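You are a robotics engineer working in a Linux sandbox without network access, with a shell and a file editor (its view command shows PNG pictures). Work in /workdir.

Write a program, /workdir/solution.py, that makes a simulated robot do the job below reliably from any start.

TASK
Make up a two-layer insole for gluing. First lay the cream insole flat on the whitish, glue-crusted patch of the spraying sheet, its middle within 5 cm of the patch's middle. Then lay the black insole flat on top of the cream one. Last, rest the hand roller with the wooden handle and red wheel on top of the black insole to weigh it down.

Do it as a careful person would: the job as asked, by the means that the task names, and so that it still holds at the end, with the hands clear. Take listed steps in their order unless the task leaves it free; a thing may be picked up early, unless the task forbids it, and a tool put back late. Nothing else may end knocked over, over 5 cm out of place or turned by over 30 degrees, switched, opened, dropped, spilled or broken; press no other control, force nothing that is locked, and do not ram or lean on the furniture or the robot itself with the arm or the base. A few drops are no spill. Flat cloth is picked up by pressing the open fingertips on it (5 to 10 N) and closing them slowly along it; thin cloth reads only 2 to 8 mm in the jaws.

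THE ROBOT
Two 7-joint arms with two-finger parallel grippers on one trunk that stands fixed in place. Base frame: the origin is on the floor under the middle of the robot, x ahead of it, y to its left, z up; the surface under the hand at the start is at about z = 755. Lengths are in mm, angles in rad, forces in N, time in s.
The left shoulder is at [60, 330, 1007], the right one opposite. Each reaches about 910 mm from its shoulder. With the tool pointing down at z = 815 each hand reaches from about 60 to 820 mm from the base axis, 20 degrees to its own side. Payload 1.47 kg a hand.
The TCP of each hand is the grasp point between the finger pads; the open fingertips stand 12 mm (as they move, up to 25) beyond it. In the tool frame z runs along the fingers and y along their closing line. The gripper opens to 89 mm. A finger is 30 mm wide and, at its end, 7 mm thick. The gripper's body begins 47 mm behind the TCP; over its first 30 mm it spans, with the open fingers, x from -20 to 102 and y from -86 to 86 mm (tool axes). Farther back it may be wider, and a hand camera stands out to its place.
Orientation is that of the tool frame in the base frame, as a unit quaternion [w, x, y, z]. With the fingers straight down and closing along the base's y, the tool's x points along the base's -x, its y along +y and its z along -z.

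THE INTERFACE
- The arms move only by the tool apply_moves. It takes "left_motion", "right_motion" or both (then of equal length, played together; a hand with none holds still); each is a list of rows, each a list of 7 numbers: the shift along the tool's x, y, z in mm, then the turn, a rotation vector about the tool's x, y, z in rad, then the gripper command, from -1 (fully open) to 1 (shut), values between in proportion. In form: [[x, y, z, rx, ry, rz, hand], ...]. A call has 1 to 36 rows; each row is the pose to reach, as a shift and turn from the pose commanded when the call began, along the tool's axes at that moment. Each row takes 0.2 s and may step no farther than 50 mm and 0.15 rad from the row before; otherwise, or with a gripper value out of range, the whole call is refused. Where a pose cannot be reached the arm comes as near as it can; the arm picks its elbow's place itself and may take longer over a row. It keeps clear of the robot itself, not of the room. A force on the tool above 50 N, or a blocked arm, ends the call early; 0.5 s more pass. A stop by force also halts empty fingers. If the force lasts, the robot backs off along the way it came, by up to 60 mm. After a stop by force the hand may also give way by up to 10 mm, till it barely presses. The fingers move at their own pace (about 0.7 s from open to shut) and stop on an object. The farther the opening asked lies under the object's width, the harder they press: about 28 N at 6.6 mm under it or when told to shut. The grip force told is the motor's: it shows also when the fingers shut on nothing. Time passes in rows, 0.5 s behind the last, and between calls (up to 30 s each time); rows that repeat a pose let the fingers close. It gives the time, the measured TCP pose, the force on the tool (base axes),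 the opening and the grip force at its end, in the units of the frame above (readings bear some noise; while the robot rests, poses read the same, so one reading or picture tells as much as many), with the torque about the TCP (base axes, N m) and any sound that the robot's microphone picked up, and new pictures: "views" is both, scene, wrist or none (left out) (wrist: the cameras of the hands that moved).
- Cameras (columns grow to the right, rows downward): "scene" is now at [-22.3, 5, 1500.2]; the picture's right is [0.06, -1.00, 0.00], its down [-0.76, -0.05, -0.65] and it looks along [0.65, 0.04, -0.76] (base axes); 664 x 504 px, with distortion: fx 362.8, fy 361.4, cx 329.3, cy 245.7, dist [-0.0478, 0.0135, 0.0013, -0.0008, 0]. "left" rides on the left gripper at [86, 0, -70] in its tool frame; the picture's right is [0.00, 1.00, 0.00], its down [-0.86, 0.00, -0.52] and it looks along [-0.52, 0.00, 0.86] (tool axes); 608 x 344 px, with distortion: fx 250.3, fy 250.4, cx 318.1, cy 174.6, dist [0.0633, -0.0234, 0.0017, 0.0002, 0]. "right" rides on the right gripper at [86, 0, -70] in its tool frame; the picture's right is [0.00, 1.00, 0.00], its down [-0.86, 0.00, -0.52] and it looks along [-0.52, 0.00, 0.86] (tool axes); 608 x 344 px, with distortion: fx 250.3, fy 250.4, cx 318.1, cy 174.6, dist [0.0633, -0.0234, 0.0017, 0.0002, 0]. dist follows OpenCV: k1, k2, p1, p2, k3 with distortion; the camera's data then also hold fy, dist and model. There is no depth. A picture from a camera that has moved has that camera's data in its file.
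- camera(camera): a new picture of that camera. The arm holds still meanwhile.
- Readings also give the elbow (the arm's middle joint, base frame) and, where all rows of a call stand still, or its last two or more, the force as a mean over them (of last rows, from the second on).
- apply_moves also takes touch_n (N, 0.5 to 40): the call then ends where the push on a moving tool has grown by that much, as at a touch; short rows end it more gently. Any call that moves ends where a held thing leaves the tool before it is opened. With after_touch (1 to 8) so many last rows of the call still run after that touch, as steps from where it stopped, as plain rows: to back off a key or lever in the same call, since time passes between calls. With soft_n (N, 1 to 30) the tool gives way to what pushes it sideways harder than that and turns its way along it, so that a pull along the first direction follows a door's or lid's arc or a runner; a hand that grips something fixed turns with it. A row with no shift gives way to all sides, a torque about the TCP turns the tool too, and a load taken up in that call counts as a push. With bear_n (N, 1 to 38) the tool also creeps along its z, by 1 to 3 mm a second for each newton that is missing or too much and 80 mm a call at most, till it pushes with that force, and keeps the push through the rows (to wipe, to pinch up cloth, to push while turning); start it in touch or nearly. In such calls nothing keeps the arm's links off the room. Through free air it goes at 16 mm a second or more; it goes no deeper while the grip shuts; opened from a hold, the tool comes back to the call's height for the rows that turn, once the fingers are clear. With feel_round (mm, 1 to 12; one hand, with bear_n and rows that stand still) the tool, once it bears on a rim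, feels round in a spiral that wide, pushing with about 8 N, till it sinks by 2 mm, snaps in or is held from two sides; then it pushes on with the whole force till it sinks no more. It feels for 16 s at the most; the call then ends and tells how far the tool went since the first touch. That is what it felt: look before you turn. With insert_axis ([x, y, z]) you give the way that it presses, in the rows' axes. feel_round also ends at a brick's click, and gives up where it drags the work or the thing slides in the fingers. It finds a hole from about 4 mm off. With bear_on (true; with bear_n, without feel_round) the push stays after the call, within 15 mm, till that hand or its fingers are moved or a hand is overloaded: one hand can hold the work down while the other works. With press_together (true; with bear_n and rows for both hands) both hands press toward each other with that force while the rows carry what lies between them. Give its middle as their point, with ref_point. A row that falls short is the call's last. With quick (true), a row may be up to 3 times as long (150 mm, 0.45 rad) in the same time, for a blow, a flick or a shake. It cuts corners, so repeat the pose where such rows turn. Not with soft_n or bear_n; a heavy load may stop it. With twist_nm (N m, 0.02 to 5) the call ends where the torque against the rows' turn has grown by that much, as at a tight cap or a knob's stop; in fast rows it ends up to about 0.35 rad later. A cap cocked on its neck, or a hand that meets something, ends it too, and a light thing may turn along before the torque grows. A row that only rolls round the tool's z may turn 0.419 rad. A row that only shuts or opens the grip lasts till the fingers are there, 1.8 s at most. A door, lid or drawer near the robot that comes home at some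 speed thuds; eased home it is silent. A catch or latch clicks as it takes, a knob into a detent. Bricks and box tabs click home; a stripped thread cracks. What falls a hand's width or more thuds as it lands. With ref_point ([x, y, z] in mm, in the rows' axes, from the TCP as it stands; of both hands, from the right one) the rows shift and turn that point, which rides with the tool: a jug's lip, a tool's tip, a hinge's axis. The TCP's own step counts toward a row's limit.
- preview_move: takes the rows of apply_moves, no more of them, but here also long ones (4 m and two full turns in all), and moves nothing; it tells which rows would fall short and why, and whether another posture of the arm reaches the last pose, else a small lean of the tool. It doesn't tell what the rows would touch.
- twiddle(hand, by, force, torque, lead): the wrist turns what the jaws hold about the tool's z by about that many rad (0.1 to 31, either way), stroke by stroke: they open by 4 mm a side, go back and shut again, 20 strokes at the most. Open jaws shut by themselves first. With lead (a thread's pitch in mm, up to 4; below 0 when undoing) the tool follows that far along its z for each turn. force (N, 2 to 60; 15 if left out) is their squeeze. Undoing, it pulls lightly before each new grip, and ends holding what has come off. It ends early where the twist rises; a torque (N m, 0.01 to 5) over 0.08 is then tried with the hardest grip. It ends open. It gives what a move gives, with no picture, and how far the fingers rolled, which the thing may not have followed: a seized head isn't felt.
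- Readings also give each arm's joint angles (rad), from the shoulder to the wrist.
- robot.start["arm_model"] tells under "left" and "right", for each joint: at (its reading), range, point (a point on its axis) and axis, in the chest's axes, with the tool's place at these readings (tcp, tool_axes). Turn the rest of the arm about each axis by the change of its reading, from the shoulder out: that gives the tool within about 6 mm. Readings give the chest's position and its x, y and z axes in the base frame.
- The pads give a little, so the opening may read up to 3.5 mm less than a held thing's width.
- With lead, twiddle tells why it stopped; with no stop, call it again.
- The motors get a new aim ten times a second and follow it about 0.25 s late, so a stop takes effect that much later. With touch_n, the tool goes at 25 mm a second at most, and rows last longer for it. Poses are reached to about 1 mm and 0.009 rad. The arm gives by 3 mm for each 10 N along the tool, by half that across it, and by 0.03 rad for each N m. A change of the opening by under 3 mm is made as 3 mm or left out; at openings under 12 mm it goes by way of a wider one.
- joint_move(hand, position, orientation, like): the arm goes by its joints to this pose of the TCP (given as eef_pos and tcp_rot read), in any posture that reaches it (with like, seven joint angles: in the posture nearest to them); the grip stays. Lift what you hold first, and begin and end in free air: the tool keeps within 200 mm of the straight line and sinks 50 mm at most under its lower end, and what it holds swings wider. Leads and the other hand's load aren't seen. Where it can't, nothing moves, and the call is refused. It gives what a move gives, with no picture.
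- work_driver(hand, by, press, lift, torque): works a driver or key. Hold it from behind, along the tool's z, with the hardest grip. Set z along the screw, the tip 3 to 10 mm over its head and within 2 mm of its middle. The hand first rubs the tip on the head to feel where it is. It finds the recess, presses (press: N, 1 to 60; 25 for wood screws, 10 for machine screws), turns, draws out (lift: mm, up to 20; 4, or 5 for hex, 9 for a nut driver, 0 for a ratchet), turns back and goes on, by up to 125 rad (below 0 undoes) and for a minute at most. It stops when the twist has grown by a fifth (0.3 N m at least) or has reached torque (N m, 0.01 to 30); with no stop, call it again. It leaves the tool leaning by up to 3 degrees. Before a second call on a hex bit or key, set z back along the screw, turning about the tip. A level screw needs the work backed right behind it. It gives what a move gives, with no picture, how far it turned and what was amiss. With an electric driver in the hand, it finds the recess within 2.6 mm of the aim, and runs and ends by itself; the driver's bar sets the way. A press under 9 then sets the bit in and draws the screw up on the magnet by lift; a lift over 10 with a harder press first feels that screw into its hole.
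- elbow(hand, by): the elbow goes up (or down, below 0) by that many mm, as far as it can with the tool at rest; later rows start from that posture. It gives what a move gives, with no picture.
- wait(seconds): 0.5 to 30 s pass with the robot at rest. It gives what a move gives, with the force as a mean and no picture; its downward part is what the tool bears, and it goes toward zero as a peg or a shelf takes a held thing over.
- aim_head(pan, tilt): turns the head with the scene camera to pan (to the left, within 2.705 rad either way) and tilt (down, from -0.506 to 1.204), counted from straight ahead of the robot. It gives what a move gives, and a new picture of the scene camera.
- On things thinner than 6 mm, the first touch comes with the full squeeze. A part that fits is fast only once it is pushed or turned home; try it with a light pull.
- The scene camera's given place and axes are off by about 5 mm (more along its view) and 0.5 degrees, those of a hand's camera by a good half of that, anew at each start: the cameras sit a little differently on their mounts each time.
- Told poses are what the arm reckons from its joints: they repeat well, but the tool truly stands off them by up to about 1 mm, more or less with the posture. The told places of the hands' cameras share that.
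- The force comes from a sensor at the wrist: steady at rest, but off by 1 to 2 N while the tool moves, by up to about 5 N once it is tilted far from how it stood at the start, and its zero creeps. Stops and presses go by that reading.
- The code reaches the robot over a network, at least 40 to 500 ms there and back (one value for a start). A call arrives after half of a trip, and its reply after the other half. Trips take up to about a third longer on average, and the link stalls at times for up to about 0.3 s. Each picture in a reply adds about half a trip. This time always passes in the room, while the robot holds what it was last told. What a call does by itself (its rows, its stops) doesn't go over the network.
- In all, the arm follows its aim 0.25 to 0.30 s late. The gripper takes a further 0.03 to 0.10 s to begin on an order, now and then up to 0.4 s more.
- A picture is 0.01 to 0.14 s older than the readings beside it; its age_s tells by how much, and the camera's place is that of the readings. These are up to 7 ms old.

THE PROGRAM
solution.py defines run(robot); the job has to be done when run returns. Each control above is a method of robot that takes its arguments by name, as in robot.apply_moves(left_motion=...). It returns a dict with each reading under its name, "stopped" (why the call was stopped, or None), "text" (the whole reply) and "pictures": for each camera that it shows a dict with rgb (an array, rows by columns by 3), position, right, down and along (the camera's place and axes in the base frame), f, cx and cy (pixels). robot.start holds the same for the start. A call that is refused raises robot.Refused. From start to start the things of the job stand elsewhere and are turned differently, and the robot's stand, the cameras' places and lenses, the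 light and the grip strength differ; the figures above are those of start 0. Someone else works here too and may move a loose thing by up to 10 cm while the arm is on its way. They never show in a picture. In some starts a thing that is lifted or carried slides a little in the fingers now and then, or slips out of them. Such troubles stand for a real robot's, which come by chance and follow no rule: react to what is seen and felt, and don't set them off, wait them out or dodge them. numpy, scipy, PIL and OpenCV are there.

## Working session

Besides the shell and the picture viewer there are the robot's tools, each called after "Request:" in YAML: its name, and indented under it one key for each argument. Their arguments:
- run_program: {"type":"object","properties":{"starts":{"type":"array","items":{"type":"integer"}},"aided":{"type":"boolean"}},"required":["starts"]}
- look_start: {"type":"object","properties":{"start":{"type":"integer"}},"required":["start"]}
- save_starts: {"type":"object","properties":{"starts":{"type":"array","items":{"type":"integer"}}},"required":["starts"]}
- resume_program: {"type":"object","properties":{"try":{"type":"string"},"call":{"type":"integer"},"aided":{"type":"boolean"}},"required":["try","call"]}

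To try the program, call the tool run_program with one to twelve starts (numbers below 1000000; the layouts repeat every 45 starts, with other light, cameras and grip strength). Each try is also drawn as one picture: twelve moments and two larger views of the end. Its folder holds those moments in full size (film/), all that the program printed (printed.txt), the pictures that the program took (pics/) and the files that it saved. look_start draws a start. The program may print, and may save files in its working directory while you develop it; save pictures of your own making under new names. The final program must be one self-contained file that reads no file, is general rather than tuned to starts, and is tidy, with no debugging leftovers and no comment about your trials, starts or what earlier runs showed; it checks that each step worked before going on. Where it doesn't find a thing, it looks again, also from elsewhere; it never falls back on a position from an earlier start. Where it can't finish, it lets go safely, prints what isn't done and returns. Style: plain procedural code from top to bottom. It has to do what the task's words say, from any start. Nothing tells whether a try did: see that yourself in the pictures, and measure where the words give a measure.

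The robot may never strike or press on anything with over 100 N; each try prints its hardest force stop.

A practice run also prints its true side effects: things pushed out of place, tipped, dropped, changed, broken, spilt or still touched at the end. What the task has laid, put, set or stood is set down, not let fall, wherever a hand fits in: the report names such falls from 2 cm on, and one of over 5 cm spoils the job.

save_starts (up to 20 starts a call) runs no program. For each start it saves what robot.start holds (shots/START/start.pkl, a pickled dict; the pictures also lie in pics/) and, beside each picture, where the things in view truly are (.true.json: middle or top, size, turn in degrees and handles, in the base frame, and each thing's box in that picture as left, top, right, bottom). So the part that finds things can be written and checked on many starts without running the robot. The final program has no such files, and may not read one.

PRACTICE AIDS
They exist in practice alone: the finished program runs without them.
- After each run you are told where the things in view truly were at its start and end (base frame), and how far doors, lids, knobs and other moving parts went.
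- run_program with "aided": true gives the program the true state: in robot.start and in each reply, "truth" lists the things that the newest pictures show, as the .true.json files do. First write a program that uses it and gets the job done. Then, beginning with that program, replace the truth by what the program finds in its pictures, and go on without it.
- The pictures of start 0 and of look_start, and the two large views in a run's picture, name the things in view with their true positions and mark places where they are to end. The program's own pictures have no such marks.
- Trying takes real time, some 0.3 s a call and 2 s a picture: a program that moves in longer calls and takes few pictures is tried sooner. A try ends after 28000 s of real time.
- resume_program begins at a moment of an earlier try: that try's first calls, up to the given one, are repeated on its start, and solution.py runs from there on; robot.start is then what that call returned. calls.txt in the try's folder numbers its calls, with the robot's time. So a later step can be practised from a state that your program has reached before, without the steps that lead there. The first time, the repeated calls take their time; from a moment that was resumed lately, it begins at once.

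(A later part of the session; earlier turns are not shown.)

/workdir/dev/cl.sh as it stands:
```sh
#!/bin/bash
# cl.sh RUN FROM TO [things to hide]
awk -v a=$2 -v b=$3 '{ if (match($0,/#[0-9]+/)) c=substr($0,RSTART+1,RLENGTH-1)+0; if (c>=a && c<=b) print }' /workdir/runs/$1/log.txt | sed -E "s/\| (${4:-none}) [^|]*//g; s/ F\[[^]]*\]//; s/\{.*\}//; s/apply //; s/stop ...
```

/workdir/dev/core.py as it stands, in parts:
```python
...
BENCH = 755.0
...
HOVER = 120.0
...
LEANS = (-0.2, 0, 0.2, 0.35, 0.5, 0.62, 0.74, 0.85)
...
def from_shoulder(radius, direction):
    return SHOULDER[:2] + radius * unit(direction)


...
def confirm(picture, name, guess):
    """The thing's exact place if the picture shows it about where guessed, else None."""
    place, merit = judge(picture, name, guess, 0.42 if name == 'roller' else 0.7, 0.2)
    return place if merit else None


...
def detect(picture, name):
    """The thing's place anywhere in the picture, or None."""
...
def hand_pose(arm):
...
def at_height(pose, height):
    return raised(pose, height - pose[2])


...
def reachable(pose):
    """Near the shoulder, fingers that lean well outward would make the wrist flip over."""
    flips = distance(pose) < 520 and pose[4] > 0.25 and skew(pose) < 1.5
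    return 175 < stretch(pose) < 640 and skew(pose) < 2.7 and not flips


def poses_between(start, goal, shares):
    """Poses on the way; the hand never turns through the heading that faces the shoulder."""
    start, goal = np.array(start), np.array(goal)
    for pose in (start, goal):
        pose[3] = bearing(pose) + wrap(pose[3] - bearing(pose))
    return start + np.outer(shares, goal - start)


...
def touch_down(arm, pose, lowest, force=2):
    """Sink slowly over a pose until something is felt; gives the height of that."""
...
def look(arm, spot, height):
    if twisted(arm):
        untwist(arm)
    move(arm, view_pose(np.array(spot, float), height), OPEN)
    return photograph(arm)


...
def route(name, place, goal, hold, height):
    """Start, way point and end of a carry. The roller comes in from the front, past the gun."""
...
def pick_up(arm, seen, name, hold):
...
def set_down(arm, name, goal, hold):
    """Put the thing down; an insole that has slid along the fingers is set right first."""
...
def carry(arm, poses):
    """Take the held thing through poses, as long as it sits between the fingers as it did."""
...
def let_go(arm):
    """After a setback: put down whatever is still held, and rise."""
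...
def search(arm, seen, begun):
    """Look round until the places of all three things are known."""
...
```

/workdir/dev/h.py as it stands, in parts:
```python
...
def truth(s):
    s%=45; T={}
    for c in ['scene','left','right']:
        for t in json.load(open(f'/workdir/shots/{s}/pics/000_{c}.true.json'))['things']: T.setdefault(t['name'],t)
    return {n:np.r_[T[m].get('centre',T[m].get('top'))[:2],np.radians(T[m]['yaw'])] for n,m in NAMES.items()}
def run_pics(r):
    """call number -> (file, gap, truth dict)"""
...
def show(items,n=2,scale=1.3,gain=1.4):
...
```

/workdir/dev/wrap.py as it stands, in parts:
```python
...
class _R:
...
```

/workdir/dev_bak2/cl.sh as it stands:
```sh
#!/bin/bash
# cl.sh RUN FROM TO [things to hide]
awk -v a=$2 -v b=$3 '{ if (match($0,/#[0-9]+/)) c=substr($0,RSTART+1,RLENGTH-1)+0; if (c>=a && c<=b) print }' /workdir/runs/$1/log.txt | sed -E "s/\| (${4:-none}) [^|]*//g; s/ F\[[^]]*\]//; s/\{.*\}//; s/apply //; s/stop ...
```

```bash
cd /workdir/dev; grep -E 'CARRY_OVER|left the tool|!! carry|SET_DOWN|confirm black|detect' ../runs/018_start93/log.txt | sed -E 's/\{.*\}//; s/ j\[[^]]*\]//' | cut -c1-190 | sed -n '20,200p' | grep -v 'confirm black -> (' ; echo; grep -E 'CARRY_OVER|left the tool|!! (carry|check)|SET_DOWN|detect' ../runs/018_start110/log.txt | sed -E 's/\{.*\}//; s/ j\[[^]]*\]//' | cut -c1-190
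```

```text
SET_DOWN  black (775.1,59.4,2.82) (-43.0,3.30,2.98,67.0,0.62)
   detect cream -> None  
CARRY_OVER   roller (452.3,180.1,2.28) (12.0,0.00,0.00,21.0,0.20)
    #98 apply n30 t199 [407.3, 67.5, 804.2] F[-0.3, -0.7, 0.0] gap 8.9 0.1N stopped in row 19 (left hand): the held thing left the tool; the comma 
  !! carry_over stopped in row 19 (left hand): the held thing left the tool; the commanded pose is now the measured one
   detect roller -> (384.7,54.4,5.96) err (0.7,3.4,0.2) 
CARRY_OVER   roller (452.3,180.1,2.28) (12.0,0.00,0.00,21.0,0.20)
SET_DOWN  roller (452.3,180.1,2.28) (12.0,0.00,0.00,21.0,0.20)
CARRY_OVER   roller (783.2,54.8,2.78) (72.0,0.00,3.14,61.0,0.20)
    #138 apply n9 t282 [505.6, 177.8, 802.0] F[-0.4, -0.1, -0.2] gap 46.4 0.0N stopped in row 8 (left hand): the held thing left the tool; the comman 
  !! carry_over stopped in row 8 (left hand): the held thing left the tool; the commanded pose is now the measured one
   detect roller -> (526.6,178.8,2.81) err (0.6,4.8,-0.1) 
CARRY_OVER   roller (783.2,54.8,2.78) (72.0,0.00,3.14,61.0,0.20)
    #160 apply n9 t322 [594.3, 137.0, 803.5] F[-0.3, 0.2, -0.3] gap 47.5 0.0N stopped in row 7 (left hand): the held thing left the tool; the comman 
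  !! carry_over stopped in row 7 (left hand): the held thing left the tool; the commanded pose is now the measured one
   detect roller -> (615.8,140.3,2.88) err (-0.2,4.3,0.1) 
CARRY_OVER   roller (783.2,54.8,2.78) (72.0,0.00,3.14,61.0,0.20)
    #176 apply n12 t347 [479.7, 189.2, 801.9] F[-0.2, 0.0, -0.6] gap 47.5 0.0N stopped in row 7 (left hand): the held thing left the tool; the comman 
  !! carry_over stopped in row 7 (left hand): the held thing left the tool; the commanded pose is now the measured one
   detect roller -> (574.0,158.8,2.84) err (2.0,3.8,-0.2) 
CARRY_OVER   roller (783.2,54.8,2.78) (72.0,0.00,3.14,61.0,0.20)
    #197 apply n9 t385 [703.1, 86.6, 803.4] F[-0.3, 0.0, 0.2] gap 46.7 0.1N stopped in row 7 (left hand): the held thing left the tool; the comman 
  !! carry_over stopped in row 7 (left hand): the held thing left the tool; the commanded pose is now the measured one
   detect roller -> (749.6,104.8,3.02) err (0.6,4.8,-0.2) 
   detect cream -> None  
CARRY_OVER   roller (793.0,51.1,2.77) (72.0,0.00,3.14,61.0,0.20)
SET_DOWN  roller (793.0,51.1,2.77) (72.0,0.00,3.14,61.0,0.20)
CARRY_OVER   roller (452.3,180.1,2.78) (72.0,0.00,3.14,61.0,0.20)
SET_DOWN  roller (452.3,180.1,2.78) (72.0,0.00,3.14,61.0,0.20)
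CARRY_OVER   black (774.7,59.5,2.81) (-43.0,3.30,2.98,67.0,0.62)
SET_DOWN  black (774.7,59.5,2.81) (-43.0,3.30,2.98,67.0,0.62)
   detect cream -> None  
CARRY_OVER   roller (781.7,54.5,2.76) (72.0,0.00,3.14,61.0,0.20)
SET_DOWN  roller (781.7,54.5,2.76) (72.0,0.00,3.14,61.0,0.20)
   detect cream -> None  

   detect roller -> None  
   detect black -> None  
   detect cream -> None  
   detect roller -> None  
   detect black -> (640.1,525.5,5.16) err (0.1,-0.5,-0.4) 
   detect cream -> (695.8,328.8,3.15) err (-0.2,2.8,-0.7) 
   detect roller -> (272.8,226.8,1.46) err (1.8,-1.2,0.9) 
CARRY_OVER   cream (773.5,149.0,2.89) (-40.0,3.00,2.98,62.0,0.50)
  !! carry_over the fingers hold nothing
   detect cream -> (696.7,326.9,3.11) err (-0.3,-1.1,-0.6) 
CARRY_OVER   cream (773.5,149.0,2.89) (-40.0,3.00,2.98,62.0,0.74)
SET_DOWN  cream (773.5,149.0,2.89) (-40.0,3.00,2.98,62.0,0.74)
CARRY_OVER   black (773.4,147.7,2.89) (-43.0,3.30,2.98,67.0,0.50)
    #72 apply n24 t139 [669.6, 472.9, 795.0] F[0.3, 0.0, 0.1] gap 52.4 0.0N stopped in row 17 (left hand): the held thing left the tool; the comma 
  !! carry_over stopped in row 17 (left hand): the held thing left the tool; the commanded pose is now the measured one
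   detect black -> (644.8,453.2,4.53) err (0.8,-0.8,-0.7) 
CARRY_OVER   black (773.4,147.7,2.89) (-43.0,3.30,2.98,67.0,0.50)
    #91 apply n36 t174 [743.2, 308.9, 795.5] F[1.0, -0.3, 0.0] gap 52.4 0.1N stopped in row 28 (left hand): the held thing left the tool; the comma 
  !! carry_over stopped in row 28 (left hand): the held thing left the tool; the commanded pose is now the measured one
   detect black -> (685.1,328.6,3.29) err (1.1,-1.4,-0.3) 
CARRY_OVER   black (773.0,148.3,2.89) (-43.0,3.30,2.98,67.0,0.50)
  !! carry_over the fingers hold nothing
   detect black -> (683.5,335.0,3.28) err (0.5,-2.0,-0.3) 
CARRY_OVER   black (772.5,148.4,2.89) (-43.0,3.30,2.98,67.0,0.74)
  !! carry_over the fingers hold nothing
   detect black -> (684.2,335.6,3.27) err (0.2,-1.4,-0.6) 
CARRY_OVER   black (772.3,149.0,2.89) (-43.0,3.30,2.98,67.0,0.35)
    #143 apply n3 t252 [735.2, 335.7, 792.3] F[0.6, -1.7, 0.1] gap 52.8 0.4N stopped in row 3 (left hand): the held thing left the tool; the comman 
  !! carry_over stopped in row 3 (left hand): the held thing left the tool; the commanded pose is now the measured one
   detect black -> (683.7,335.4,3.27) err (0.7,-1.6,-0.7) 
CARRY_OVER   black (772.3,148.7,2.89) (-43.0,3.30,2.98,67.0,0.85)
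  !! carry_over the fingers hold nothing
   detect black -> (684.0,335.6,3.27) err (-0.0,-1.4,-0.7) 
CARRY_OVER   black (772.1,148.7,2.89) (-43.0,3.30,2.98,67.0,0.50)
    #178 apply n3 t306 [729.4, 336.3, 791.0] F[0.8, -1.2, -0.3] gap 53.2 0.8N stopped in row 3 (left hand): the held thing left the tool; the comman 
  !! carry_over stopped in row 3 (left hand): the held thing left the tool; the commanded pose is now the measured one
   detect black -> (681.5,331.2,3.15) err (0.5,-1.8,-0.5) 
CARRY_OVER   black (772.3,148.5,2.89) (-43.0,3.30,2.98,67.0,0.50)
SET_DOWN  black (772.3,148.5,2.89) (-43.0,3.30,2.98,67.0,0.50)
   detect cream -> None  
CARRY_OVER   roller (467.1,226.7,2.39) (12.0,0.00,0.00,21.0,0.50)
SET_DOWN  roller (467.1,226.7,2.39) (12.0,0.00,0.00,21.0,0.50)
CARRY_OVER   roller (779.9,141.1,2.83) (72.0,0.00,3.14,61.0,0.20)
    #238 apply n8 t414 [433.5, 254.6, 801.1] F[1.0, -0.5, -0.1] gap 46.8 0.3N stopped in row 8 (left hand): the held thing left the tool; the comman 
  !! carry_over stopped in row 8 (left hand): the held thing left the tool; the commanded pose is now the measured one
   detect roller -> (483.2,242.6,2.92) err (0.2,-0.4,0.4) 
CARRY_OVER   roller (779.9,141.1,2.83) (72.0,0.00,3.14,61.0,0.20)
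SET_DOWN  roller (779.9,141.1,2.83) (72.0,0.00,3.14,61.0,0.20)
   detect cream -> None  
```

```bash
cd /workdir/dev; cat > slips.py <<'E'
import re,glob,sys,numpy as np
out=[]
for d in sorted(sum([glob.glob(f'/workdir/runs/{a}_*') for a in sys.argv[1:]],[])):
    try: L=open(d+'/log.txt').read().split('\n')
    except: continue
    cur=None
    for l in L:
        m=re.match(r'CARRY_OVER .*\} (\w+) \S+ \((.*)\)',l)
        if m: cur=dict(run=d[14:],name=m[1],hold=m[2].split(',')[0],air=False,t=0,dist=0,slip=None,calls=[],t0=None,p=None,g=0); out.append(cur)
        if cur is None: continue
        m=re.search(r'#(\d+) apply n(\d+) t(\d+) \[(.*?)\].* gap (\S+) (\S+)N',l)
        if m:
            p=np.array(eval(m[4])); t=int(m[3])
            if cur['air']:
                cur['t']+=t-cur['t0']; cur['dist']+=np.linalg.norm(p-cur['p']); cur['calls'].append(int(m[2]))
                if 'left the tool' in l: cur['slip']=(len(cur['calls']),int(re.search(r'row (\d+)',l)[1])); cur['air']=False
                else: cur['g']=float(m[6])
            else: cur['g']=cur['g'] or 0
            cur['p'],cur['t0']=p,t
        if 'carry_height' in l: cur['air']=True
        if l.startswith('RELEASE') or l.startswith('LET_GO'): cur['air']=False
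for n in ('cream','black','roller'):
    R=[c for c in out if c['name']==n and c['t']]
    print(n,len(R),'slips',sum(c['slip'] is not None for c in R),'time',sum(c['t'] for c in R),'dist',int(sum(c['dist'] for c in R)))
for c in out:
    if c['slip']: print(c['run'],c['name'],c['hold'],'t',c['t'],'d',int(c['dist']),c['calls'],c['slip'],c['g'])
E
python slips.py 012 013 014 015 016 017 018
```

```text
cream 69 slips 9 time 673 dist 14262
black 113 slips 25 time 1316 dist 33684
roller 116 slips 28 time 1604 dist 40328
012_start54 cream -40.0 t 8 d 212 [3, 13, 7] (3, 7) 13.2
012_start65 roller 19.0 t 2 d 23 [3] (1, 3) 0
013_start0 black -43.0 t 7 d 263 [2, 27] (2, 22) 12.2
013_start0 roller 72.0 t 5 d 68 [4, 19] (2, 10) 27.3
013_start54 black -43.0 t 6 d 245 [2, 28] (2, 20) 11.1
013_start54 roller 72.0 t 7 d 235 [3, 34] (2, 26) 27.3
013_start58 roller 72.0 t 8 d 360 [3, 20, 26] (3, 7) 27.1
013_start65 black -43.0 t 12 d 302 [2, 24, 24] (3, 24) 10.8
014_start47 cream -40.0 t 4 d 110 [3, 13] (2, 10) 13.2
014_start47 black -43.0 t 4 d 37 [2, 36] (2, 13) 11.7
014_start47 black -43.0 t 6 d 283 [2, 27] (2, 24) 11.9
014_start47 roller 72.0 t 2 d 21 [3] (1, 3) 0
014_start55 cream -40.0 t 4 d 72 [3, 14] (2, 7) 11.6
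014_start55 roller 72.0 t 4 d 60 [3, 32] (2, 9) 19.9
014_start57 black -43.0 t 15 d 448 [2, 24, 24, 14] (4, 9) 10.6
014_start58 roller 72.0 t 3 d 56 [3, 4] (2, 4) 27.3
014_start65 black -43.0 t 9 d 187 [2, 24, 24] (3, 8) 11.0
016_start47 black -43.0 t 4 d 208 [2, 20] (2, 14) 12.2
016_start47 roller 72.0 t 11 d 134 [3, 36, 22] (3, 8) 26.8
016_start47 roller 72.0 t 6 d 306 [4, 4, 22] (3, 16) 26.8
016_start58 black -43.0 t 6 d 31 [2, 29] (2, 17) 11.5
016_start58 roller 72.0 t 12 d 366 [3, 36, 24] (3, 12) 27.2
016_start63 black -43.0 t 9 d 254 [2, 22, 23] (3, 14) 11.4
016_start63 roller 72.0 t 3 d 57 [4, 18] (2, 5) 27.6
016_start63 roller 72.0 t 5 d 185 [3, 15] (2, 15) 27.0
016_start68 roller 72.0 t 10 d 143 [3, 21, 21] (3, 14) 28.0
016_start70 cream -40.0 t 5 d 136 [3, 12] (2, 12) 12.8
016_start70 black -43.0 t 6 d 119 [2, 28] (2, 15) 12.2
016_start70 roller 12.0 t 6 d 128 [3, 27] (2, 21) 22.2
016_start70 roller 72.0 t 2 d 26 [4] (1, 4) 0
016_start73 black -43.0 t 3 d 62 [2, 27] (2, 8) 11.7
017_start47 black -43.0 t 4 d 49 [2, 36] (2, 16) 11.3
017_start47 black -43.0 t 6 d 225 [2, 27] (2, 19) 12.8
017_start47 roller 72.0 t 15 d 189 [3, 36, 19, 3, 9] (5, 8) 26.1
017_start51 cream -40.0 t 4 d 104 [3, 12] (2, 8) 12.4
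017_start51 black -43.0 t 11 d 415 [2, 26, 12] (3, 11) 11.7
017_start51 roller 72.0 t 5 d 42 [3, 28] (2, 17) 27.7
017_start70 roller 72.0 t 12 d 158 [4, 9, 18, 3, 9] (5, 6) 22.8
017_start77 roller 72.0 t 3 d 53 [3, 27] (2, 7) 27.9
018_start105 black -43.0 t 6 d 42 [2, 21] (2, 20) 11.4
018_start105 black -43.0 t 8 d 227 [2, 20, 20] (3, 10) 11.2
018_start105 roller 61.0 t 1 d 26 [3] (1, 3) 0
018_start110 black -43.0 t 4 d 119 [2, 24] (2, 17) 9.9
018_start110 black -43.0 t 6 d 218 [2, 36] (2, 28) 9.5
018_start110 black -43.0 t 1 d 12 [3] (1, 3) 0
018_start110 black -43.0 t 1 d 11 [3] (1, 3) 0
018_start110 roller 72.0 t 4 d 46 [3, 8] (2, 8) 19.7
018_start112 cream -40.0 t 3 d 87 [3, 13] (2, 8) 11.7
018_start112 cream -40.0 t 3 d 108 [3, 10] (2, 10) 11.2
018_start112 roller 72.0 t 9 d 172 [3, 4, 19, 3, 9] (5, 6) 20.6
018_start116 black -43.0 t 6 d 306 [2, 23] (2, 23) 20.4
018_start117 cream -40.0 t 3 d 99 [3, 13] (2, 9) 12.9
018_start93 roller 12.0 t 5 d 111 [3, 30] (2, 19) 27.9
018_start93 roller 72.0 t 12 d 191 [4, 9, 19, 3, 9] (5, 8) 26.5
018_start93 roller 72.0 t 12 d 316 [3, 5, 18, 3, 9, 9] (6, 7) 26.9
018_start93 roller 72.0 t 3 d 102 [3, 12] (2, 7) 27.0
018_start93 roller 72.0 t 15 d 474 [3, 8, 18, 3, 9, 10, 9] (7, 7) 27.4
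018_start98 black -43.0 t 3 d 76 [2, 14] (2, 9) 12.3
018_start99 cream -40.0 t 4 d 95 [3, 13] (2, 9) 12.1
018_start99 black -43.0 t 1 d 9 [2] (1, 2) 0
018_start99 black -43.0 t 6 d 251 [2, 28] (2, 20) 10.9
018_start99 roller 72.0 t 6 d 144 [3, 35] (2, 17) 27.4
```

```bash
cd /workdir/dev; cat > t_sag.py <<'E'

def run(robot):
    robot = _R(robot)
    arm = {'robot': robot, 'reply': robot.start, 'gap': 47.0, 'width': 59}
    def tilt(tag):
        r = robot.camera(camera='left')
        for t in r['truth']:
            if t['name'] == 'hand roller':
                print(tag, 'tilt', t['tilt'], t['centre'], t['foot_top_z'], 'lean %.2f' % hand_pose(arm)[4], arm['reply']['left_ft_torque'], arm['reply']['left_ft_force'], arm['reply']['left_finger_gap'])
    p = hand_pose(arm)
    goal = np.array([787.9, 86.7, 2.75]); hold = (72.0, 0, np.pi, 61, 0.2)
    _, via, end = route('roller', goal, goal, hold, BENCH + 22)
    end[:2] += (20, 110)
    try:
        carry(arm, [at_height(p, BENCH + 22)]); tilt('lift')
        for k in range(3):
            carry(arm, [via]); tilt('via')
            touch_down(arm, via, BENCH - 14, 3); tilt('touch')
            poses = poses_between(via, end, (0, 0.3, 0.65, 1))
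            poses[:, 4] += (0, 0.11, 0.17, 0.2)
            for q in poses:
                carry(arm, [q]); tilt('  out')
            carry(arm, [end]); tilt('level')
    except Setback as e:
        print(e)
E
cat core.py wrap.py t_sag.py > ../solution.py; sed -n 85,92p ../runs/018_start102/calls.txt | cut -c1-200
```

```text
85 199.3 s apply_moves
86 200.5 s apply_moves
87 200.8 s camera
88 204.7 s apply_moves
89 206.1 s apply_moves
90 209.6 s apply_moves
91 213.4 s apply_moves
92 215.1 s apply_moves
```

Request:
resume_program:
  try: "018_start102"
  call: 88
  aided: true

```text
start 102: the program ran to its end; ended at 275 s after 44 calls; force stops 0; side effects: hand roller is still touched; picture: runs/019_start102/film.png
truly, at the start (base frame, mm): medium foam insole middle [696.0, 276.0, 755.0], turned -179.0 degrees; spraying sheet top [785.0, 85.0, 755.0], turned -90.0 degrees; large black foam insole middle [857.0, 567.0, 758.0], turned -74.0 degrees; hand roller middle [429.0, 255.0, 763.0], turned 127.0 degrees; roller wheel middle [384.0, 318.0, 769.0], turned to -0.0 degrees (shut 0.0, open 360.0); spray width knob middle [527.0, 12.0, 765.0], turned to 180.0 degrees (shut 0.0, open 180.0); glue flow knob middle [527.0, -11.0, 765.0], turned to 360.0 degrees (shut 0.0, open 360.0); glue spray gun middle [618.0, -27.0, 771.0], turned 21.0 degrees; spray gun trigger middle [624.0, -26.0, 771.0], turned to -0.0 degrees (shut 0.0, open 16.0); crumpled film scrap middle [718.0, -159.0, 755.0]
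truly, at the end (base frame, mm): spraying sheet top [785.0, 85.0, 755.0], turned -90.0 degrees; large black foam insole middle [779.0, 97.0, 759.0], turned 161.0 degrees; hand roller middle [808.0, 199.0, 778.0], turned 160.0 degrees; roller wheel middle [737.0, 226.0, 794.0], turned to -4.9 degrees (shut 0.0, open 360.0); spray gun trigger middle [624.0, -26.0, 771.0], turned to -0.0 degrees (shut 0.0, open 16.0); glue spray gun middle [618.0, -27.0, 771.0], turned 21.0 degrees; spray width knob middle [527.0, 12.0, 765.0], turned to 180.0 degrees (shut 0.0, open 180.0); glue flow knob middle [527.0, -11.0, 765.0], turned to 360.0 degrees (shut 0.0, open 360.0); blue air hose middle [591.0, -549.0, 797.0]; small bottle middle [1122.0, 134.0, 813.0], turned -90.0 degrees; lid middle [1122.0, 134.0, 866.0], turned -90.0 degrees; spray can middle [1121.0, 83.0, 835.0], turned -102.0 degrees; dusty bag of rags middle [1085.0, -41.0, 794.0], turned -98.0 degrees; dusty water bottle middle [1176.0, 122.0, 823.0], turned -90.0 degrees; lid middle [1178.0, 122.0, 887.0], turned -90.0 degrees; blue crate lid middle [658.0, -395.0, 757.0], turned -90.0 degrees
truly, parts that move: roller wheel turns from 0 (shut) to 360 (open) degrees: -0 at the start, -7.5 to -0 on the way, -4.9 at the end; spray width knob turns from 0 (shut) to 180 (open) degrees: 180 at the start, 180 to 180 on the way, 180 at the end; glue flow knob turns from 0 (shut) to 360 (open) degrees: 360 at the start, 360 to 360 on the way, 360 at the end; spray gun trigger turns from 0 (shut) to 16 (open) degrees: -0 at the start, -0 to -0 on the way, -0 at the end
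lift tilt 7 [428.0, 256.0, 781.0] [758.0, 804.0] lean 0.20 [0.0, 0.0, -0.01] [-0.1, 0.2, -1.4] 58.5
via tilt 9 [484.0, 209.0, 778.0] [752.0, 804.0] lean 0.20 [0.01, -0.05, 0.04] [0.3, 0.1, -0.9] 58.5
touch tilt 3 [486.0, 209.0, 768.0] [750.0, 785.0] lean 0.20 [0.0, -0.05, -0.02] [-0.1, -0.4, -0.6] 58.5
  out tilt 9 [484.0, 209.0, 778.0] [753.0, 804.0] lean 0.20 [-0.02, 0.02, -0.01] [0.1, 0.2, -1.8] 58.5
  out tilt 8 [580.0, 206.0, 780.0] [756.0, 804.0] lean 0.31 [0.0, 0.05, -0.01] [0.2, 0.0, -1.8] 58.5
  out tilt 9 [692.0, 204.0, 778.0] [753.0, 804.0] lean 0.37 [0.05, 0.04, 0.01] [0.0, -0.3, -1.6] 58.5
  out tilt 9 [805.0, 201.0, 778.0] [752.0, 803.0] lean 0.40 [0.07, 0.01, 0.02] [0.0, -0.6, -1.7] 58.5
level tilt 9 [808.0, 199.0, 778.0] [752.0, 803.0] lean 0.20 [-0.01, -0.04, 0.0] [-0.1, 0.0, -0.5] 58.5
via tilt 9 [485.0, 210.0, 778.0] [752.0, 803.0] lean 0.20 [-0.07, -0.07, 0.0] [0.1, 0.4, -0.8] 58.5
touch tilt 3 [486.0, 208.0, 768.0] [750.0, 785.0] lean 0.20 [-0.04, -0.04, -0.02] [-0.1, -0.8, 0.4] 58.5
  out tilt 9 [484.0, 209.0, 778.0] [752.0, 804.0] lean 0.20 [-0.01, 0.03, 0.0] [0.1, 0.1, -1.7] 58.5
  out tilt 8 [580.0, 206.0, 779.0] [755.0, 803.0] lean 0.31 [0.03, 0.03, 0.0] [0.0, -0.1, -1.6] 58.5
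  out tilt 9 [691.0, 204.0, 778.0] [752.0, 803.0] lean 0.37 [0.11, 0.05, 0.03] [0.2, -0.8, -1.8] 58.5
  out tilt 8 [805.0, 202.0, 777.0] [752.0, 803.0] lean 0.40 [0.03, 0.0, 0.02] [-0.1, -0.3, -2.2] 58.5
level tilt 9 [808.0, 199.0, 778.0] [752.0, 804.0] lean 0.20 [-0.04, -0.04, 0.01] [0.0, 0.3, -0.8] 58.5
via tilt 8 [485.0, 208.0, 777.0] [752.0, 802.0] lean 0.20 [-0.03, 0.01, -0.02] [0.4, -0.1, -1.1] 58.5
touch tilt 3 [486.0, 208.0, 768.0] [750.0, 785.0] lean 0.20 [0.0, -0.04, -0.03] [-0.2, 0.2, 0.8] 58.5
  out tilt 9 [484.0, 209.0, 778.0] [752.0, 804.0] lean 0.20 [0.0, 0.01, 0.0] [0.0, 0.0, -1.5] 58.5
  out tilt 9 [580.0, 207.0, 778.0] [752.0, 803.0] lean 0.31 [0.03, 0.02, 0.0] [-0.1, -0.2, -1.6] 58.5
  out tilt 9 [692.0, 203.0, 778.0] [752.0, 804.0] lean 0.37 [0.04, 0.0, 0.02] [0.0, -0.3, -1.5] 58.5
  out tilt 9 [805.0, 201.0, 778.0] [752.0, 803.0] lean 0.40 [0.11, -0.03, 0.07] [0.2, -0.8, -1.1] 58.5
level tilt 9 [808.0, 199.0, 778.0] [752.0, 803.0] lean 0.20 [-0.05, -0.03, -0.03] [-0.1, 0.2, -0.7] 58.5
```

```bash
cd /workdir/dev; cat mc.py plan.py; python - <<'E'
exec(open('core.py').read())
for lean in LEANS:
    ok=[r for r in range(150,950,5) if reachable(np.r_[from_shoulder(r,-0.3),BENCH,-0.3,lean,0]) and reachable(np.r_[from_shoulder(r,-0.3),BENCH+HOVER,-0.3,lean,0])]
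    print(lean,min(ok),max(ok))
import h
for s in range(35):
    try:
        T=h.truth(s); print(s,{k:(int(v[0]),int(v[1]),round(v[2],1)) for k,v in T.items()})
    except Exception as e: print(s,'-')
E
```

```text
from plan import *
import re
rng=np.random.default_rng(1); bad=0;N=0
for s in range(35):
  for k in range(12):
    T=truth(s); n=TOP_DOWN[k%3]
    d=rng.uniform(30,100)*unit(rng.uniform(0,6.28)); T[n]=T[n]+np.r_[d,rng.uniform(-0.9,0.9)]
    c=T[n][:2]-T['patch'][:2]+(785,85)
    if (c[0]<520 and c[1]>290) or c[0]<250: continue
    if max(cv2.pointPolygonTest(GUN+np.float32(T['patch'][:2]),(float(x),float(y)),True) for x,y in to_bench(T[n],RIM[n]))>-5: continue
    N+=1; o,w=sim(T)
    if 'FAIL' in o or w<8 or 'VOID' in o: bad+=1; print(s,n,T[n].round(1),o)
print(bad,N)
from h import truth
from core import *
import sys
GUN=np.array([(-105,-35),(-200,-22),(-235,-25),(-268,-68),(-268,-100),(-225,-240),(-180,-240),(-120,-110)],np.float32)
def gun_clear(name,place,goal,hold,patch):
    g=GUN+np.float32(patch[:2]); a,v,e=route(name,place,goal,hold,BENCH); sh=np.linspace(0,1,25); m=999
    for pose in [*poses_between(a,v,sh),*poses_between(v,e,sh)]:
        turn=pose[3]-hold[2]; pl=np.r_[pose[:2]-to_bench(np.array([0,0,turn]),hold[:2]),turn]
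        pts=np.vstack([to_bench(pl,rim_samples(name,40)[0]),to_bench(pose[[0,1,3]],[(x,y*(hold[3]/2+22)) for x in(-10,30) for y in(-1,1)])])
        m=min(m,min(-cv2.pointPolygonTest(g,(float(x),float(y)),True) for x,y in pts))
    return m
def void_clear(name,place,goal,hold,patch):
    a,v,e=route(name,place,goal,hold,BENCH); sh=np.linspace(0,1,25); m=[]
    for pose in [*poses_between(a,v,sh),*poses_between(v,e,sh)]:
        turn=pose[3]-hold[2]; pl=np.r_[pose[:2]-to_bench(np.array([0,0,turn]),hold[:2]),turn]
        c=to_bench(pl,(25 if name=='roller' else 0,0))-patch[:2]+(785,85)
        m.append(max(c[0]-480,327-c[1]))
    return min(m),m[0]
def sim(T,verbose=True):
    seen={n:T[n].copy() for n in TOP_DOWN}
    layout=lay_out(T['patch'][:2]+(10,-8),seen); o=''; worst=999
    for k in range(12):
        step=open_step(seen,layout)
        if step is None: break
        name,goal,hold=plan_move(seen,layout,*step,[])
        if hold is None:
            o+=f'| DRAG {name[0]} '
            if name=='roller': o+='FAIL'; break
            seen[name]=seen[name]-np.r_[55*unit(bearing(seen[name])),0]
        else:
            st=[stretch(p) for p in poses_along(*route(name,seen[name],goal,hold,BENCH))]
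            g=gun_clear(name,seen[name],goal,hold,T['patch']); worst=min(worst,g)
            o+=f'| {name[0]}{"" if goal is step[1] else "(st)"}{"*" if hold[2]<1 else ""} l{hold[4]} {min(st):.0f}-{max(st):.0f}{" HI" if carry_height(seen,name,goal,hold)>BENCH+30 else ""}{" GUN%.0f"%g if g<22 else ""} '
            v=void_clear(name,seen[name],goal,hold,T['patch'])
            if v[0]<40 and v[0]<v[1]-5: o+='VOID%.0f(%.0f) '%v
            seen[name]=goal
    else: o+='FAIL'
    return o,worst
if __name__=='__main__':
    for s in range(35): print(s,sim(truth(s))[0])
-0.2 215 660
0 255 700
0.2 290 740
0.35 520 780
0.5 520 815
0.62 520 835
0.74 520 850
0.85 520 865
0 {'cream': (696, 276, np.float64(-3.1)), 'black': (714, 439, np.float64(1.6)), 'roller': (401, 247, np.float64(-2.5)), 'patch': (785, 85, np.float64(-1.6))}
1 {'cream': (696, 276, np.float64(-3.1)), 'black': (704, 602, np.float64(1.0)), 'roller': (328, 232, np.float64(-0.1)), 'patch': (785, 85, np.float64(-1.6))}
2 {'cream': (696, 276, np.float64(-3.1)), 'black': (794, 425, np.float64(0.5)), 'roller': (417, 253, np.float64(-0.9)), 'patch': (785, 85, np.float64(-1.6))}
3 {'cream': (696, 226, np.float64(-3.1)), 'black': (587, 539, np.float64(0.3)), 'roller': (384, 1, np.float64(-1.2)), 'patch': (785, 35, np.float64(-1.6))}
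4 {'cream': (696, 226, np.float64(-3.1)), 'black': (746, 438, np.float64(-1.5)), 'roller': (301, -81, np.float64(0.5)), 'patch': (785, 35, np.float64(-1.6))}
5 {'cream': (696, 276, np.float64(-3.1)), 'black': (561, 496, np.float64(1.3)), 'roller': (295, 175, np.float64(-0.7)), 'patch': (785, 85, np.float64(-1.6))}
6 {'cream': (696, 326, np.float64(-3.1)), 'black': (807, 519, np.float64(-2.7)), 'roller': (441, 292, np.float64(-1.5)), 'patch': (785, 135, np.float64(-1.6))}
7 {'cream': (696, 326, np.float64(-3.1)), 'black': (631, 524, np.float64(-0.6)), 'roller': (409, 150, np.float64(1.9)), 'patch': (785, 135, np.float64(-1.6))}
8 {'cream': (746, 326, np.float64(-3.1)), 'black': (834, 527, np.float64(1.4)), 'roller': (410, 323, np.float64(-2.0)), 'patch': (835, 135, np.float64(-1.6))}
9 {'cream': (746, 226, np.float64(-3.1)), 'black': (831, 375, np.float64(-2.4)), 'roller': (397, 34, np.float64(-2.1)), 'patch': (835, 35, np.float64(-1.6))}
10 {'cream': (696, 226, np.float64(-3.1)), 'black': (737, 554, np.float64(0.9)), 'roller': (407, 77, np.float64(-2.1)), 'patch': (785, 35, np.float64(-1.6))}
11 {'cream': (696, 276, np.float64(-3.1)), 'black': (770, 445, np.float64(-2.6)), 'roller': (414, 232, np.float64(1.5)), 'patch': (785, 85, np.float64(-1.6))}
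12 {'cream': (696, 276, np.float64(-3.1)), 'black': (857, 567, np.float64(-1.3)), 'roller': (429, 255, np.float64(2.2)), 'patch': (785, 85, np.float64(-1.6))}
13 {'cream': (746, 226, np.float64(-3.1)), 'black': (749, 512, np.float64(1.4)), 'roller': (410, -6, np.float64(0.9)), 'patch': (835, 35, np.float64(-1.6))}
14 {'cream': (696, 276, np.float64(-3.1)), 'black': (791, 470, np.float64(0.2)), 'roller': (275, 120, np.float64(-1.9)), 'patch': (785, 85, np.float64(-1.6))}
15 {'cream': (696, 276, np.float64(-3.1)), 'black': (636, 515, np.float64(0.1)), 'roller': (353, 185, np.float64(2.9)), 'patch': (785, 85, np.float64(-1.6))}
16 {'cream': (696, 276, np.float64(-3.1)), 'black': (831, 453, np.float64(-1.2)), 'roller': (368, 160, np.float64(0.5)), 'patch': (785, 85, np.float64(-1.6))}
17 {'cream': (746, 226, np.float64(-3.1)), 'black': (710, 574, np.float64(1.6)), 'roller': (449, -37, np.float64(1.9)), 'patch': (835, 35, np.float64(-1.6))}
18 {'cream': (696, 226, np.float64(-3.1)), 'black': (780, 497, np.float64(-1.6)), 'roller': (377, 63, np.float64(3.1)), 'patch': (785, 35, np.float64(-1.6))}
19 {'cream': (696, 226, np.float64(-3.1)), 'black': (728, 613, np.float64(2.7)), 'roller': (401, 194, np.float64(1.9)), 'patch': (785, 35, np.float64(-1.6))}
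20 {'cream': (696, 326, np.float64(-3.1)), 'black': (640, 526, np.float64(-1.1)), 'roller': (271, 228, np.float64(1.4)), 'patch': (785, 135, np.float64(-1.6))}
21 {'cream': (696, 326, np.float64(-3.1)), 'black': (740, 557, np.float64(-0.5)), 'roller': (317, 93, np.float64(0.8)), 'patch': (785, 135, np.float64(-1.6))}
22 {'cream': (696, 276, np.float64(-3.1)), 'black': (646, 555, np.float64(2.5)), 'roller': (345, 245, np.float64(2.2)), 'patch': (785, 85, np.float64(-1.6))}
23 {'cream': (645, 281, np.float64(3.1)), 'black': (752, 561, np.float64(-2.8)), 'roller': (350, 71, np.float64(0.2)), 'patch': (785, 85, np.float64(-1.6))}
24 {'cream': (696, 276, np.float64(-3.1)), 'black': (768, 537, np.float64(2.2)), 'roller': (377, 217, np.float64(2.6)), 'patch': (785, 85, np.float64(-1.6))}
25 {'cream': (696, 326, np.float64(-3.1)), 'black': (648, 670, np.float64(-1.0)), 'roller': (279, 97, np.float64(-0.7)), 'patch': (785, 135, np.float64(-1.6))}
26 {'cream': (746, 276, np.float64(-3.1)), 'black': (866, 654, np.float64(2.6)), 'roller': (305, 228, np.float64(-1.4)), 'patch': (835, 85, np.float64(-1.6))}
27 {'cream': (696, 276, np.float64(-3.1)), 'black': (680, 447, np.float64(-3.1)), 'roller': (328, 248, np.float64(-3.0)), 'patch': (785, 85, np.float64(-1.6))}
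28 {'cream': (696, 276, np.float64(-3.1)), 'black': (784, 438, np.float64(0.8)), 'roller': (333, -14, np.float64(1.4)), 'patch': (785, 85, np.float64(-1.6))}
29 {'cream': (746, 276, np.float64(-3.1)), 'black': (720, 601, np.float64(2.2)), 'roller': (440, 224, np.float64(-0.8)), 'patch': (835, 85, np.float64(-1.6))}
30 {'cream': (746, 326, np.float64(-3.1)), 'black': (708, 496, np.float64(-0.3)), 'roller': (472, 281, np.float64(-2.2)), 'patch': (835, 135, np.float64(-1.6))}
31 {'cream': (746, 276, np.float64(-3.1)), 'black': (844, 504, np.float64(-1.9)), 'roller': (474, 236, np.float64(-1.4)), 'patch': (835, 85, np.float64(-1.6))}
32 {'cream': (696, 226, np.float64(-3.1)), 'black': (783, 504, np.float64(0.2)), 'roller': (380, 98, np.float64(-2.4)), 'patch': (785, 35, np.float64(-1.6))}
33 {'cream': (746, 276, np.float64(-3.1)), 'black': (874, 439, np.float64(-2.9)), 'roller': (465, 272, np.float64(2.4)), 'patch': (835, 85, np.float64(-1.6))}
34 {'cream': (696, 276, np.float64(-3.1)), 'black': (680, 624, np.float64(-2.5)), 'roller': (336, 95, np.float64(2.7)), 'patch': (785, 85, np.float64(-1.6))}
```

```bash
cd /workdir/dev; cat > t_sag.py <<'E'

def run(robot):
    robot = _R(robot)
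    arm = {'robot': robot, 'reply': robot.start, 'gap': 89.0, 'width': 0}
    def tilt(tag):
        r = robot.camera(camera='left')
        for t in r['truth']:
            if t['name'] == 'hand roller':
                print(tag, 'tilt', t['tilt'], t['centre'], t['yaw'], t['foot_top_z'], 'lean %.2f' % hand_pose(arm)[4], arm['reply']['left_ft_torque'], arm['reply']['left_finger_gap'], arm['reply']['left_grip_force'])
    seen = {'roller': np.array([430.9, 252.3, 2.19]), 'black': np.array([780.1, 94.7, 2.81])}
    for st, lean, goal in ((10, 0.2, (780, 94, 2.75)), (14, 0.2, (470, 200, 2.75)), (18, 0.2, (600, 260, 2.95)), (6, 0.35, (780, 94, 2.75)), (10, 0.5, (620, 260, 2.95))):
        hold = (st, 0, np.pi, 21, lean); goal = np.array(goal, float)
        print('HOLD', hold, goal)
        try:
            pick_up(arm, seen, 'roller', hold); tilt('grip')
            start, via, end = route('roller', seen['roller'], goal, hold, BENCH + 22)
            via[:2] = (start[:2] + end[:2]) / 2
            for q in (start, via, end):
                carry(arm, [q]); tilt('  carry')
            set_down(arm, 'roller', goal, hold); tilt('down')
            seen['roller'] = confirm(look(arm, goal, 300), 'roller', goal)
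        except Setback as e:
            print(e); let_go(arm)
            seen['roller'] = detect(look(arm, hand_pose(arm), 300), 'roller')
E
cat core.py wrap.py t_sag.py > ../solution.py
```

```text
(no output)
```

Request:
resume_program:
  try: "018_start102"
  call: 77
  aided: true

```text
start 102: the program ran to its end; ended at 307 s after 65 calls; force stops 0; side effects: none; picture: runs/020_start102/film.png
truly, at the start (base frame, mm): medium foam insole middle [696.0, 276.0, 755.0], turned -179.0 degrees; spraying sheet top [785.0, 85.0, 755.0], turned -90.0 degrees; large black foam insole middle [857.0, 567.0, 758.0], turned -74.0 degrees; hand roller middle [429.0, 255.0, 763.0], turned 127.0 degrees; roller wheel middle [384.0, 318.0, 769.0], turned to -0.0 degrees (shut 0.0, open 360.0); spray width knob middle [527.0, 12.0, 765.0], turned to 180.0 degrees (shut 0.0, open 180.0); glue flow knob middle [527.0, -11.0, 765.0], turned to 360.0 degrees (shut 0.0, open 360.0); glue spray gun middle [618.0, -27.0, 771.0], turned 21.0 degrees; spray gun trigger middle [624.0, -26.0, 771.0], turned to -0.0 degrees (shut 0.0, open 16.0); crumpled film scrap middle [718.0, -159.0, 755.0]
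truly, at the end (base frame, mm): spraying sheet top [785.0, 85.0, 755.0], turned -90.0 degrees; large black foam insole middle [779.0, 97.0, 759.0], turned 161.0 degrees; hand roller middle [429.0, 255.0, 763.0], turned 127.0 degrees; roller wheel middle [384.0, 318.0, 769.0], turned to -0.0 degrees (shut 0.0, open 360.0); spray width knob middle [527.0, 12.0, 765.0], turned to 180.0 degrees (shut 0.0, open 180.0); glue flow knob middle [527.0, -11.0, 765.0], turned to 360.0 degrees (shut 0.0, open 360.0); blue air hose middle [591.0, -549.0, 797.0]; glue spray gun middle [618.0, -27.0, 771.0], turned 21.0 degrees; spray gun trigger middle [624.0, -26.0, 771.0], turned to -0.0 degrees (shut 0.0, open 16.0); blue crate lid middle [658.0, -395.0, 757.0], turned -90.0 degrees
truly, parts that move: roller wheel turns from 0 (shut) to 360 (open) degrees: -0 at the start, -0 to -0 on the way, -0 at the end; spray width knob turns from 0 (shut) to 180 (open) degrees: 180 at the start, 180 to 180 on the way, 180 at the end; glue flow knob turns from 0 (shut) to 360 (open) degrees: 360 at the start, 360 to 360 on the way, 360 at the end; spray gun trigger turns from 0 (shut) to 16 (open) degrees: -0 at the start, -0 to -0 on the way, -0 at the end
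HOLD (10, 0, 3.141592653589793, 21, 0.2) [780.    94.     2.75]
it is not where it was seen
HOLD (14, 0, 3.141592653589793, 21, 0.2) [470.   200.     2.75]
it is not where it was seen
HOLD (18, 0, 3.141592653589793, 21, 0.2) [600.   260.     2.95]
it is not where it was seen
HOLD (6, 0, 3.141592653589793, 21, 0.35) [780.    94.     2.75]
it is not where it was seen
HOLD (10, 0, 3.141592653589793, 21, 0.5) [620.   260.     2.95]
it is not where it was seen
```

```bash
cd /workdir/dev; ./cl.sh 020_start102 0 26 'cream|black' 200; python - <<'E'
from h import *
P=run_pics('020_start102'); print(P.keys())
ks=list(P)[:4]
show([('020_start102',k) for k in ks])
E
```

```text
    #1 n23 t190 [432.4, 250.0, 891.4] gap 88.9 0.0N j[-0.53, -0.35, 0.67, 2.58, 0.53, 0.76, -1.19]  
    #2 n4 t191 [430.0, 252.1, 851.3] gap 42.1 0.0N j[-0.52, -0.24, 0.70, 2.63, 0.53, 0.61, -1.21]  
    #3 PIC  | roller [429.0, 255.0, 763.0] 2.22 t0 [750.0, 777.0]
   confirm roller -> (428.3,255.4,2.20) err (-0.7,0.4,-1.1) q0.77 s0.88
    #4 n3 t193 [428.4, 255.8, 811.3] gap 42.5 0.0N j[-0.54, -0.09, 0.73, 2.68, 0.49, 0.43, -1.19]  
    #5 PIC  | roller [429.0, 255.0, 763.0] 2.22 t0 [750.0, 777.0]
   confirm roller -> (430.6,251.8,2.21) err (1.6,-3.2,-0.6) q0.76 s0.86
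    #6 n2 t195 [431.1, 251.9, 795.3] gap 42.5 0.0N j[-0.54, -0.01, 0.74, 2.68, 0.43, 0.35, -1.13]  
    #7 n14 t198 [430.8, 251.2, 776.8] gap 42.1 0.1N j[-0.53, 0.06, 0.73, 2.69, 0.34, 0.27, -1.07] STOP11 force
   touch_down  -> 750.50  
   feel_ground  -> 750.50  
    #8 n2 t199 [430.9, 252.6, 777.8] gap 42.5 0.0N j[-0.54, 0.06, 0.73, 2.69, 0.35, 0.27, -1.08]  
    #9 PIC  | roller [429.0, 255.0, 763.0] 2.22 t0 [750.0, 777.0]
   confirm roller -> None  q0.83 s0.65
LET_GO 
RELEASE  (425.0,260.6,751.5,-0.94,0.20,0.00) 89.00
    #10 n15 t203 [431.7, 250.3, 766.9] gap 88.9 0.1N j[-0.52, 0.11, 0.71, 2.69, 0.31, 0.21, -1.06]  
    #11 n4 t205 [432.6, 250.2, 841.0] gap 88.9 0.0N j[-0.53, -0.19, 0.72, 2.64, 0.51, 0.55, -1.17]  
LOOK  (425.5,259.9,825.8,-0.94,0.20,0.00) 300
    #12 n16 t209 [390.4, 267.4, 958.0] gap 88.9 0.0N j[-0.47, -0.91, 0.62, 2.78, 0.73, 0.87, -0.54]  
    #13 PIC  | roller [429.0, 255.0, 763.0] 2.22 t0 [750.0, 777.0]
   detect roller -> (431.1,253.1,2.21) err (2.1,-1.9,-0.3) 
    #14 n14 t214 [429.6, 253.9, 890.2] gap 88.9 0.1N j[-0.48, -0.35, 0.63, 2.60, 0.52, 0.75, -1.16]  
    #15 n4 t215 [429.1, 256.8, 850.6] gap 41.7 0.0N j[-0.48, -0.23, 0.64, 2.65, 0.52, 0.6, -1.20]  
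    #16 PIC  | roller [429.0, 255.0, 763.0] 2.22 t0 [750.0, 777.0]
   confirm roller -> (428.1,255.4,2.20) err (-0.9,0.4,-0.7) q0.81 s0.88
    #17 n3 t217 [425.0, 258.3, 811.6] gap 41.7 0.1N j[-0.48, -0.11, 0.67, 2.69, 0.49, 0.43, -1.19]  
    #18 PIC  | roller [429.0, 255.0, 763.0] 2.22 t0 [750.0, 777.0]
   confirm roller -> (430.7,251.9,2.20) err (1.7,-3.1,-0.8) q0.77 s0.83
    #19 n2 t219 [428.8, 254.9, 795.3] gap 41.7 0.0N j[-0.49, -0.02, 0.68, 2.69, 0.44, 0.35, -1.14]  
    #20 n15 t222 [428.0, 255.9, 777.0] gap 41.7 0.1N j[-0.48, 0.05, 0.67, 2.69, 0.41, 0.27, -1.14] STOP11 force
   touch_down  -> 750.65  
   feel_ground  -> 750.54  
    #21 n2 t223 [428.3, 254.6, 778.1] gap 41.7 0.1N j[-0.48, 0.04, 0.67, 2.69, 0.38, 0.27, -1.11]  
    #22 PIC  | roller [429.0, 255.0, 763.0] 2.22 t0 [750.0, 777.0]
   confirm roller -> None  q0.83 s0.65
LET_GO 
RELEASE  (422.5,262.5,751.9,-0.94,0.20,0.00) 89.00
    #23 n15 t228 [429.0, 253.3, 767.4] gap 88.9 0.1N j[-0.46, 0.10, 0.65, 2.69, 0.32, 0.23, -1.07]  
    #24 n4 t229 [430.0, 251.9, 840.2] gap 88.9 0.1N j[-0.46, -0.19, 0.64, 2.65, 0.49, 0.55, -1.16]  
LOOK  (422.9,261.5,825.1,-0.94,0.20,-0.00) 300
    #25 n16 t233 [389.5, 268.6, 957.8] gap 88.9 0.1N j[-0.44, -0.89, 0.60, 2.78, 0.69, 0.86, -0.52]  
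    #26 PIC  | roller [429.0, 255.0, 763.0] 2.22 t0 [750.0, 777.0]
   detect roller -> (430.5,253.5,2.21) err (1.5,-1.5,-0.3) 
dict_keys([3, 5, 9, 13, 16, 18, 22, 26, 29, 31, 35, 39, 42, 44, 48, 52, 55, 57, 61])
```

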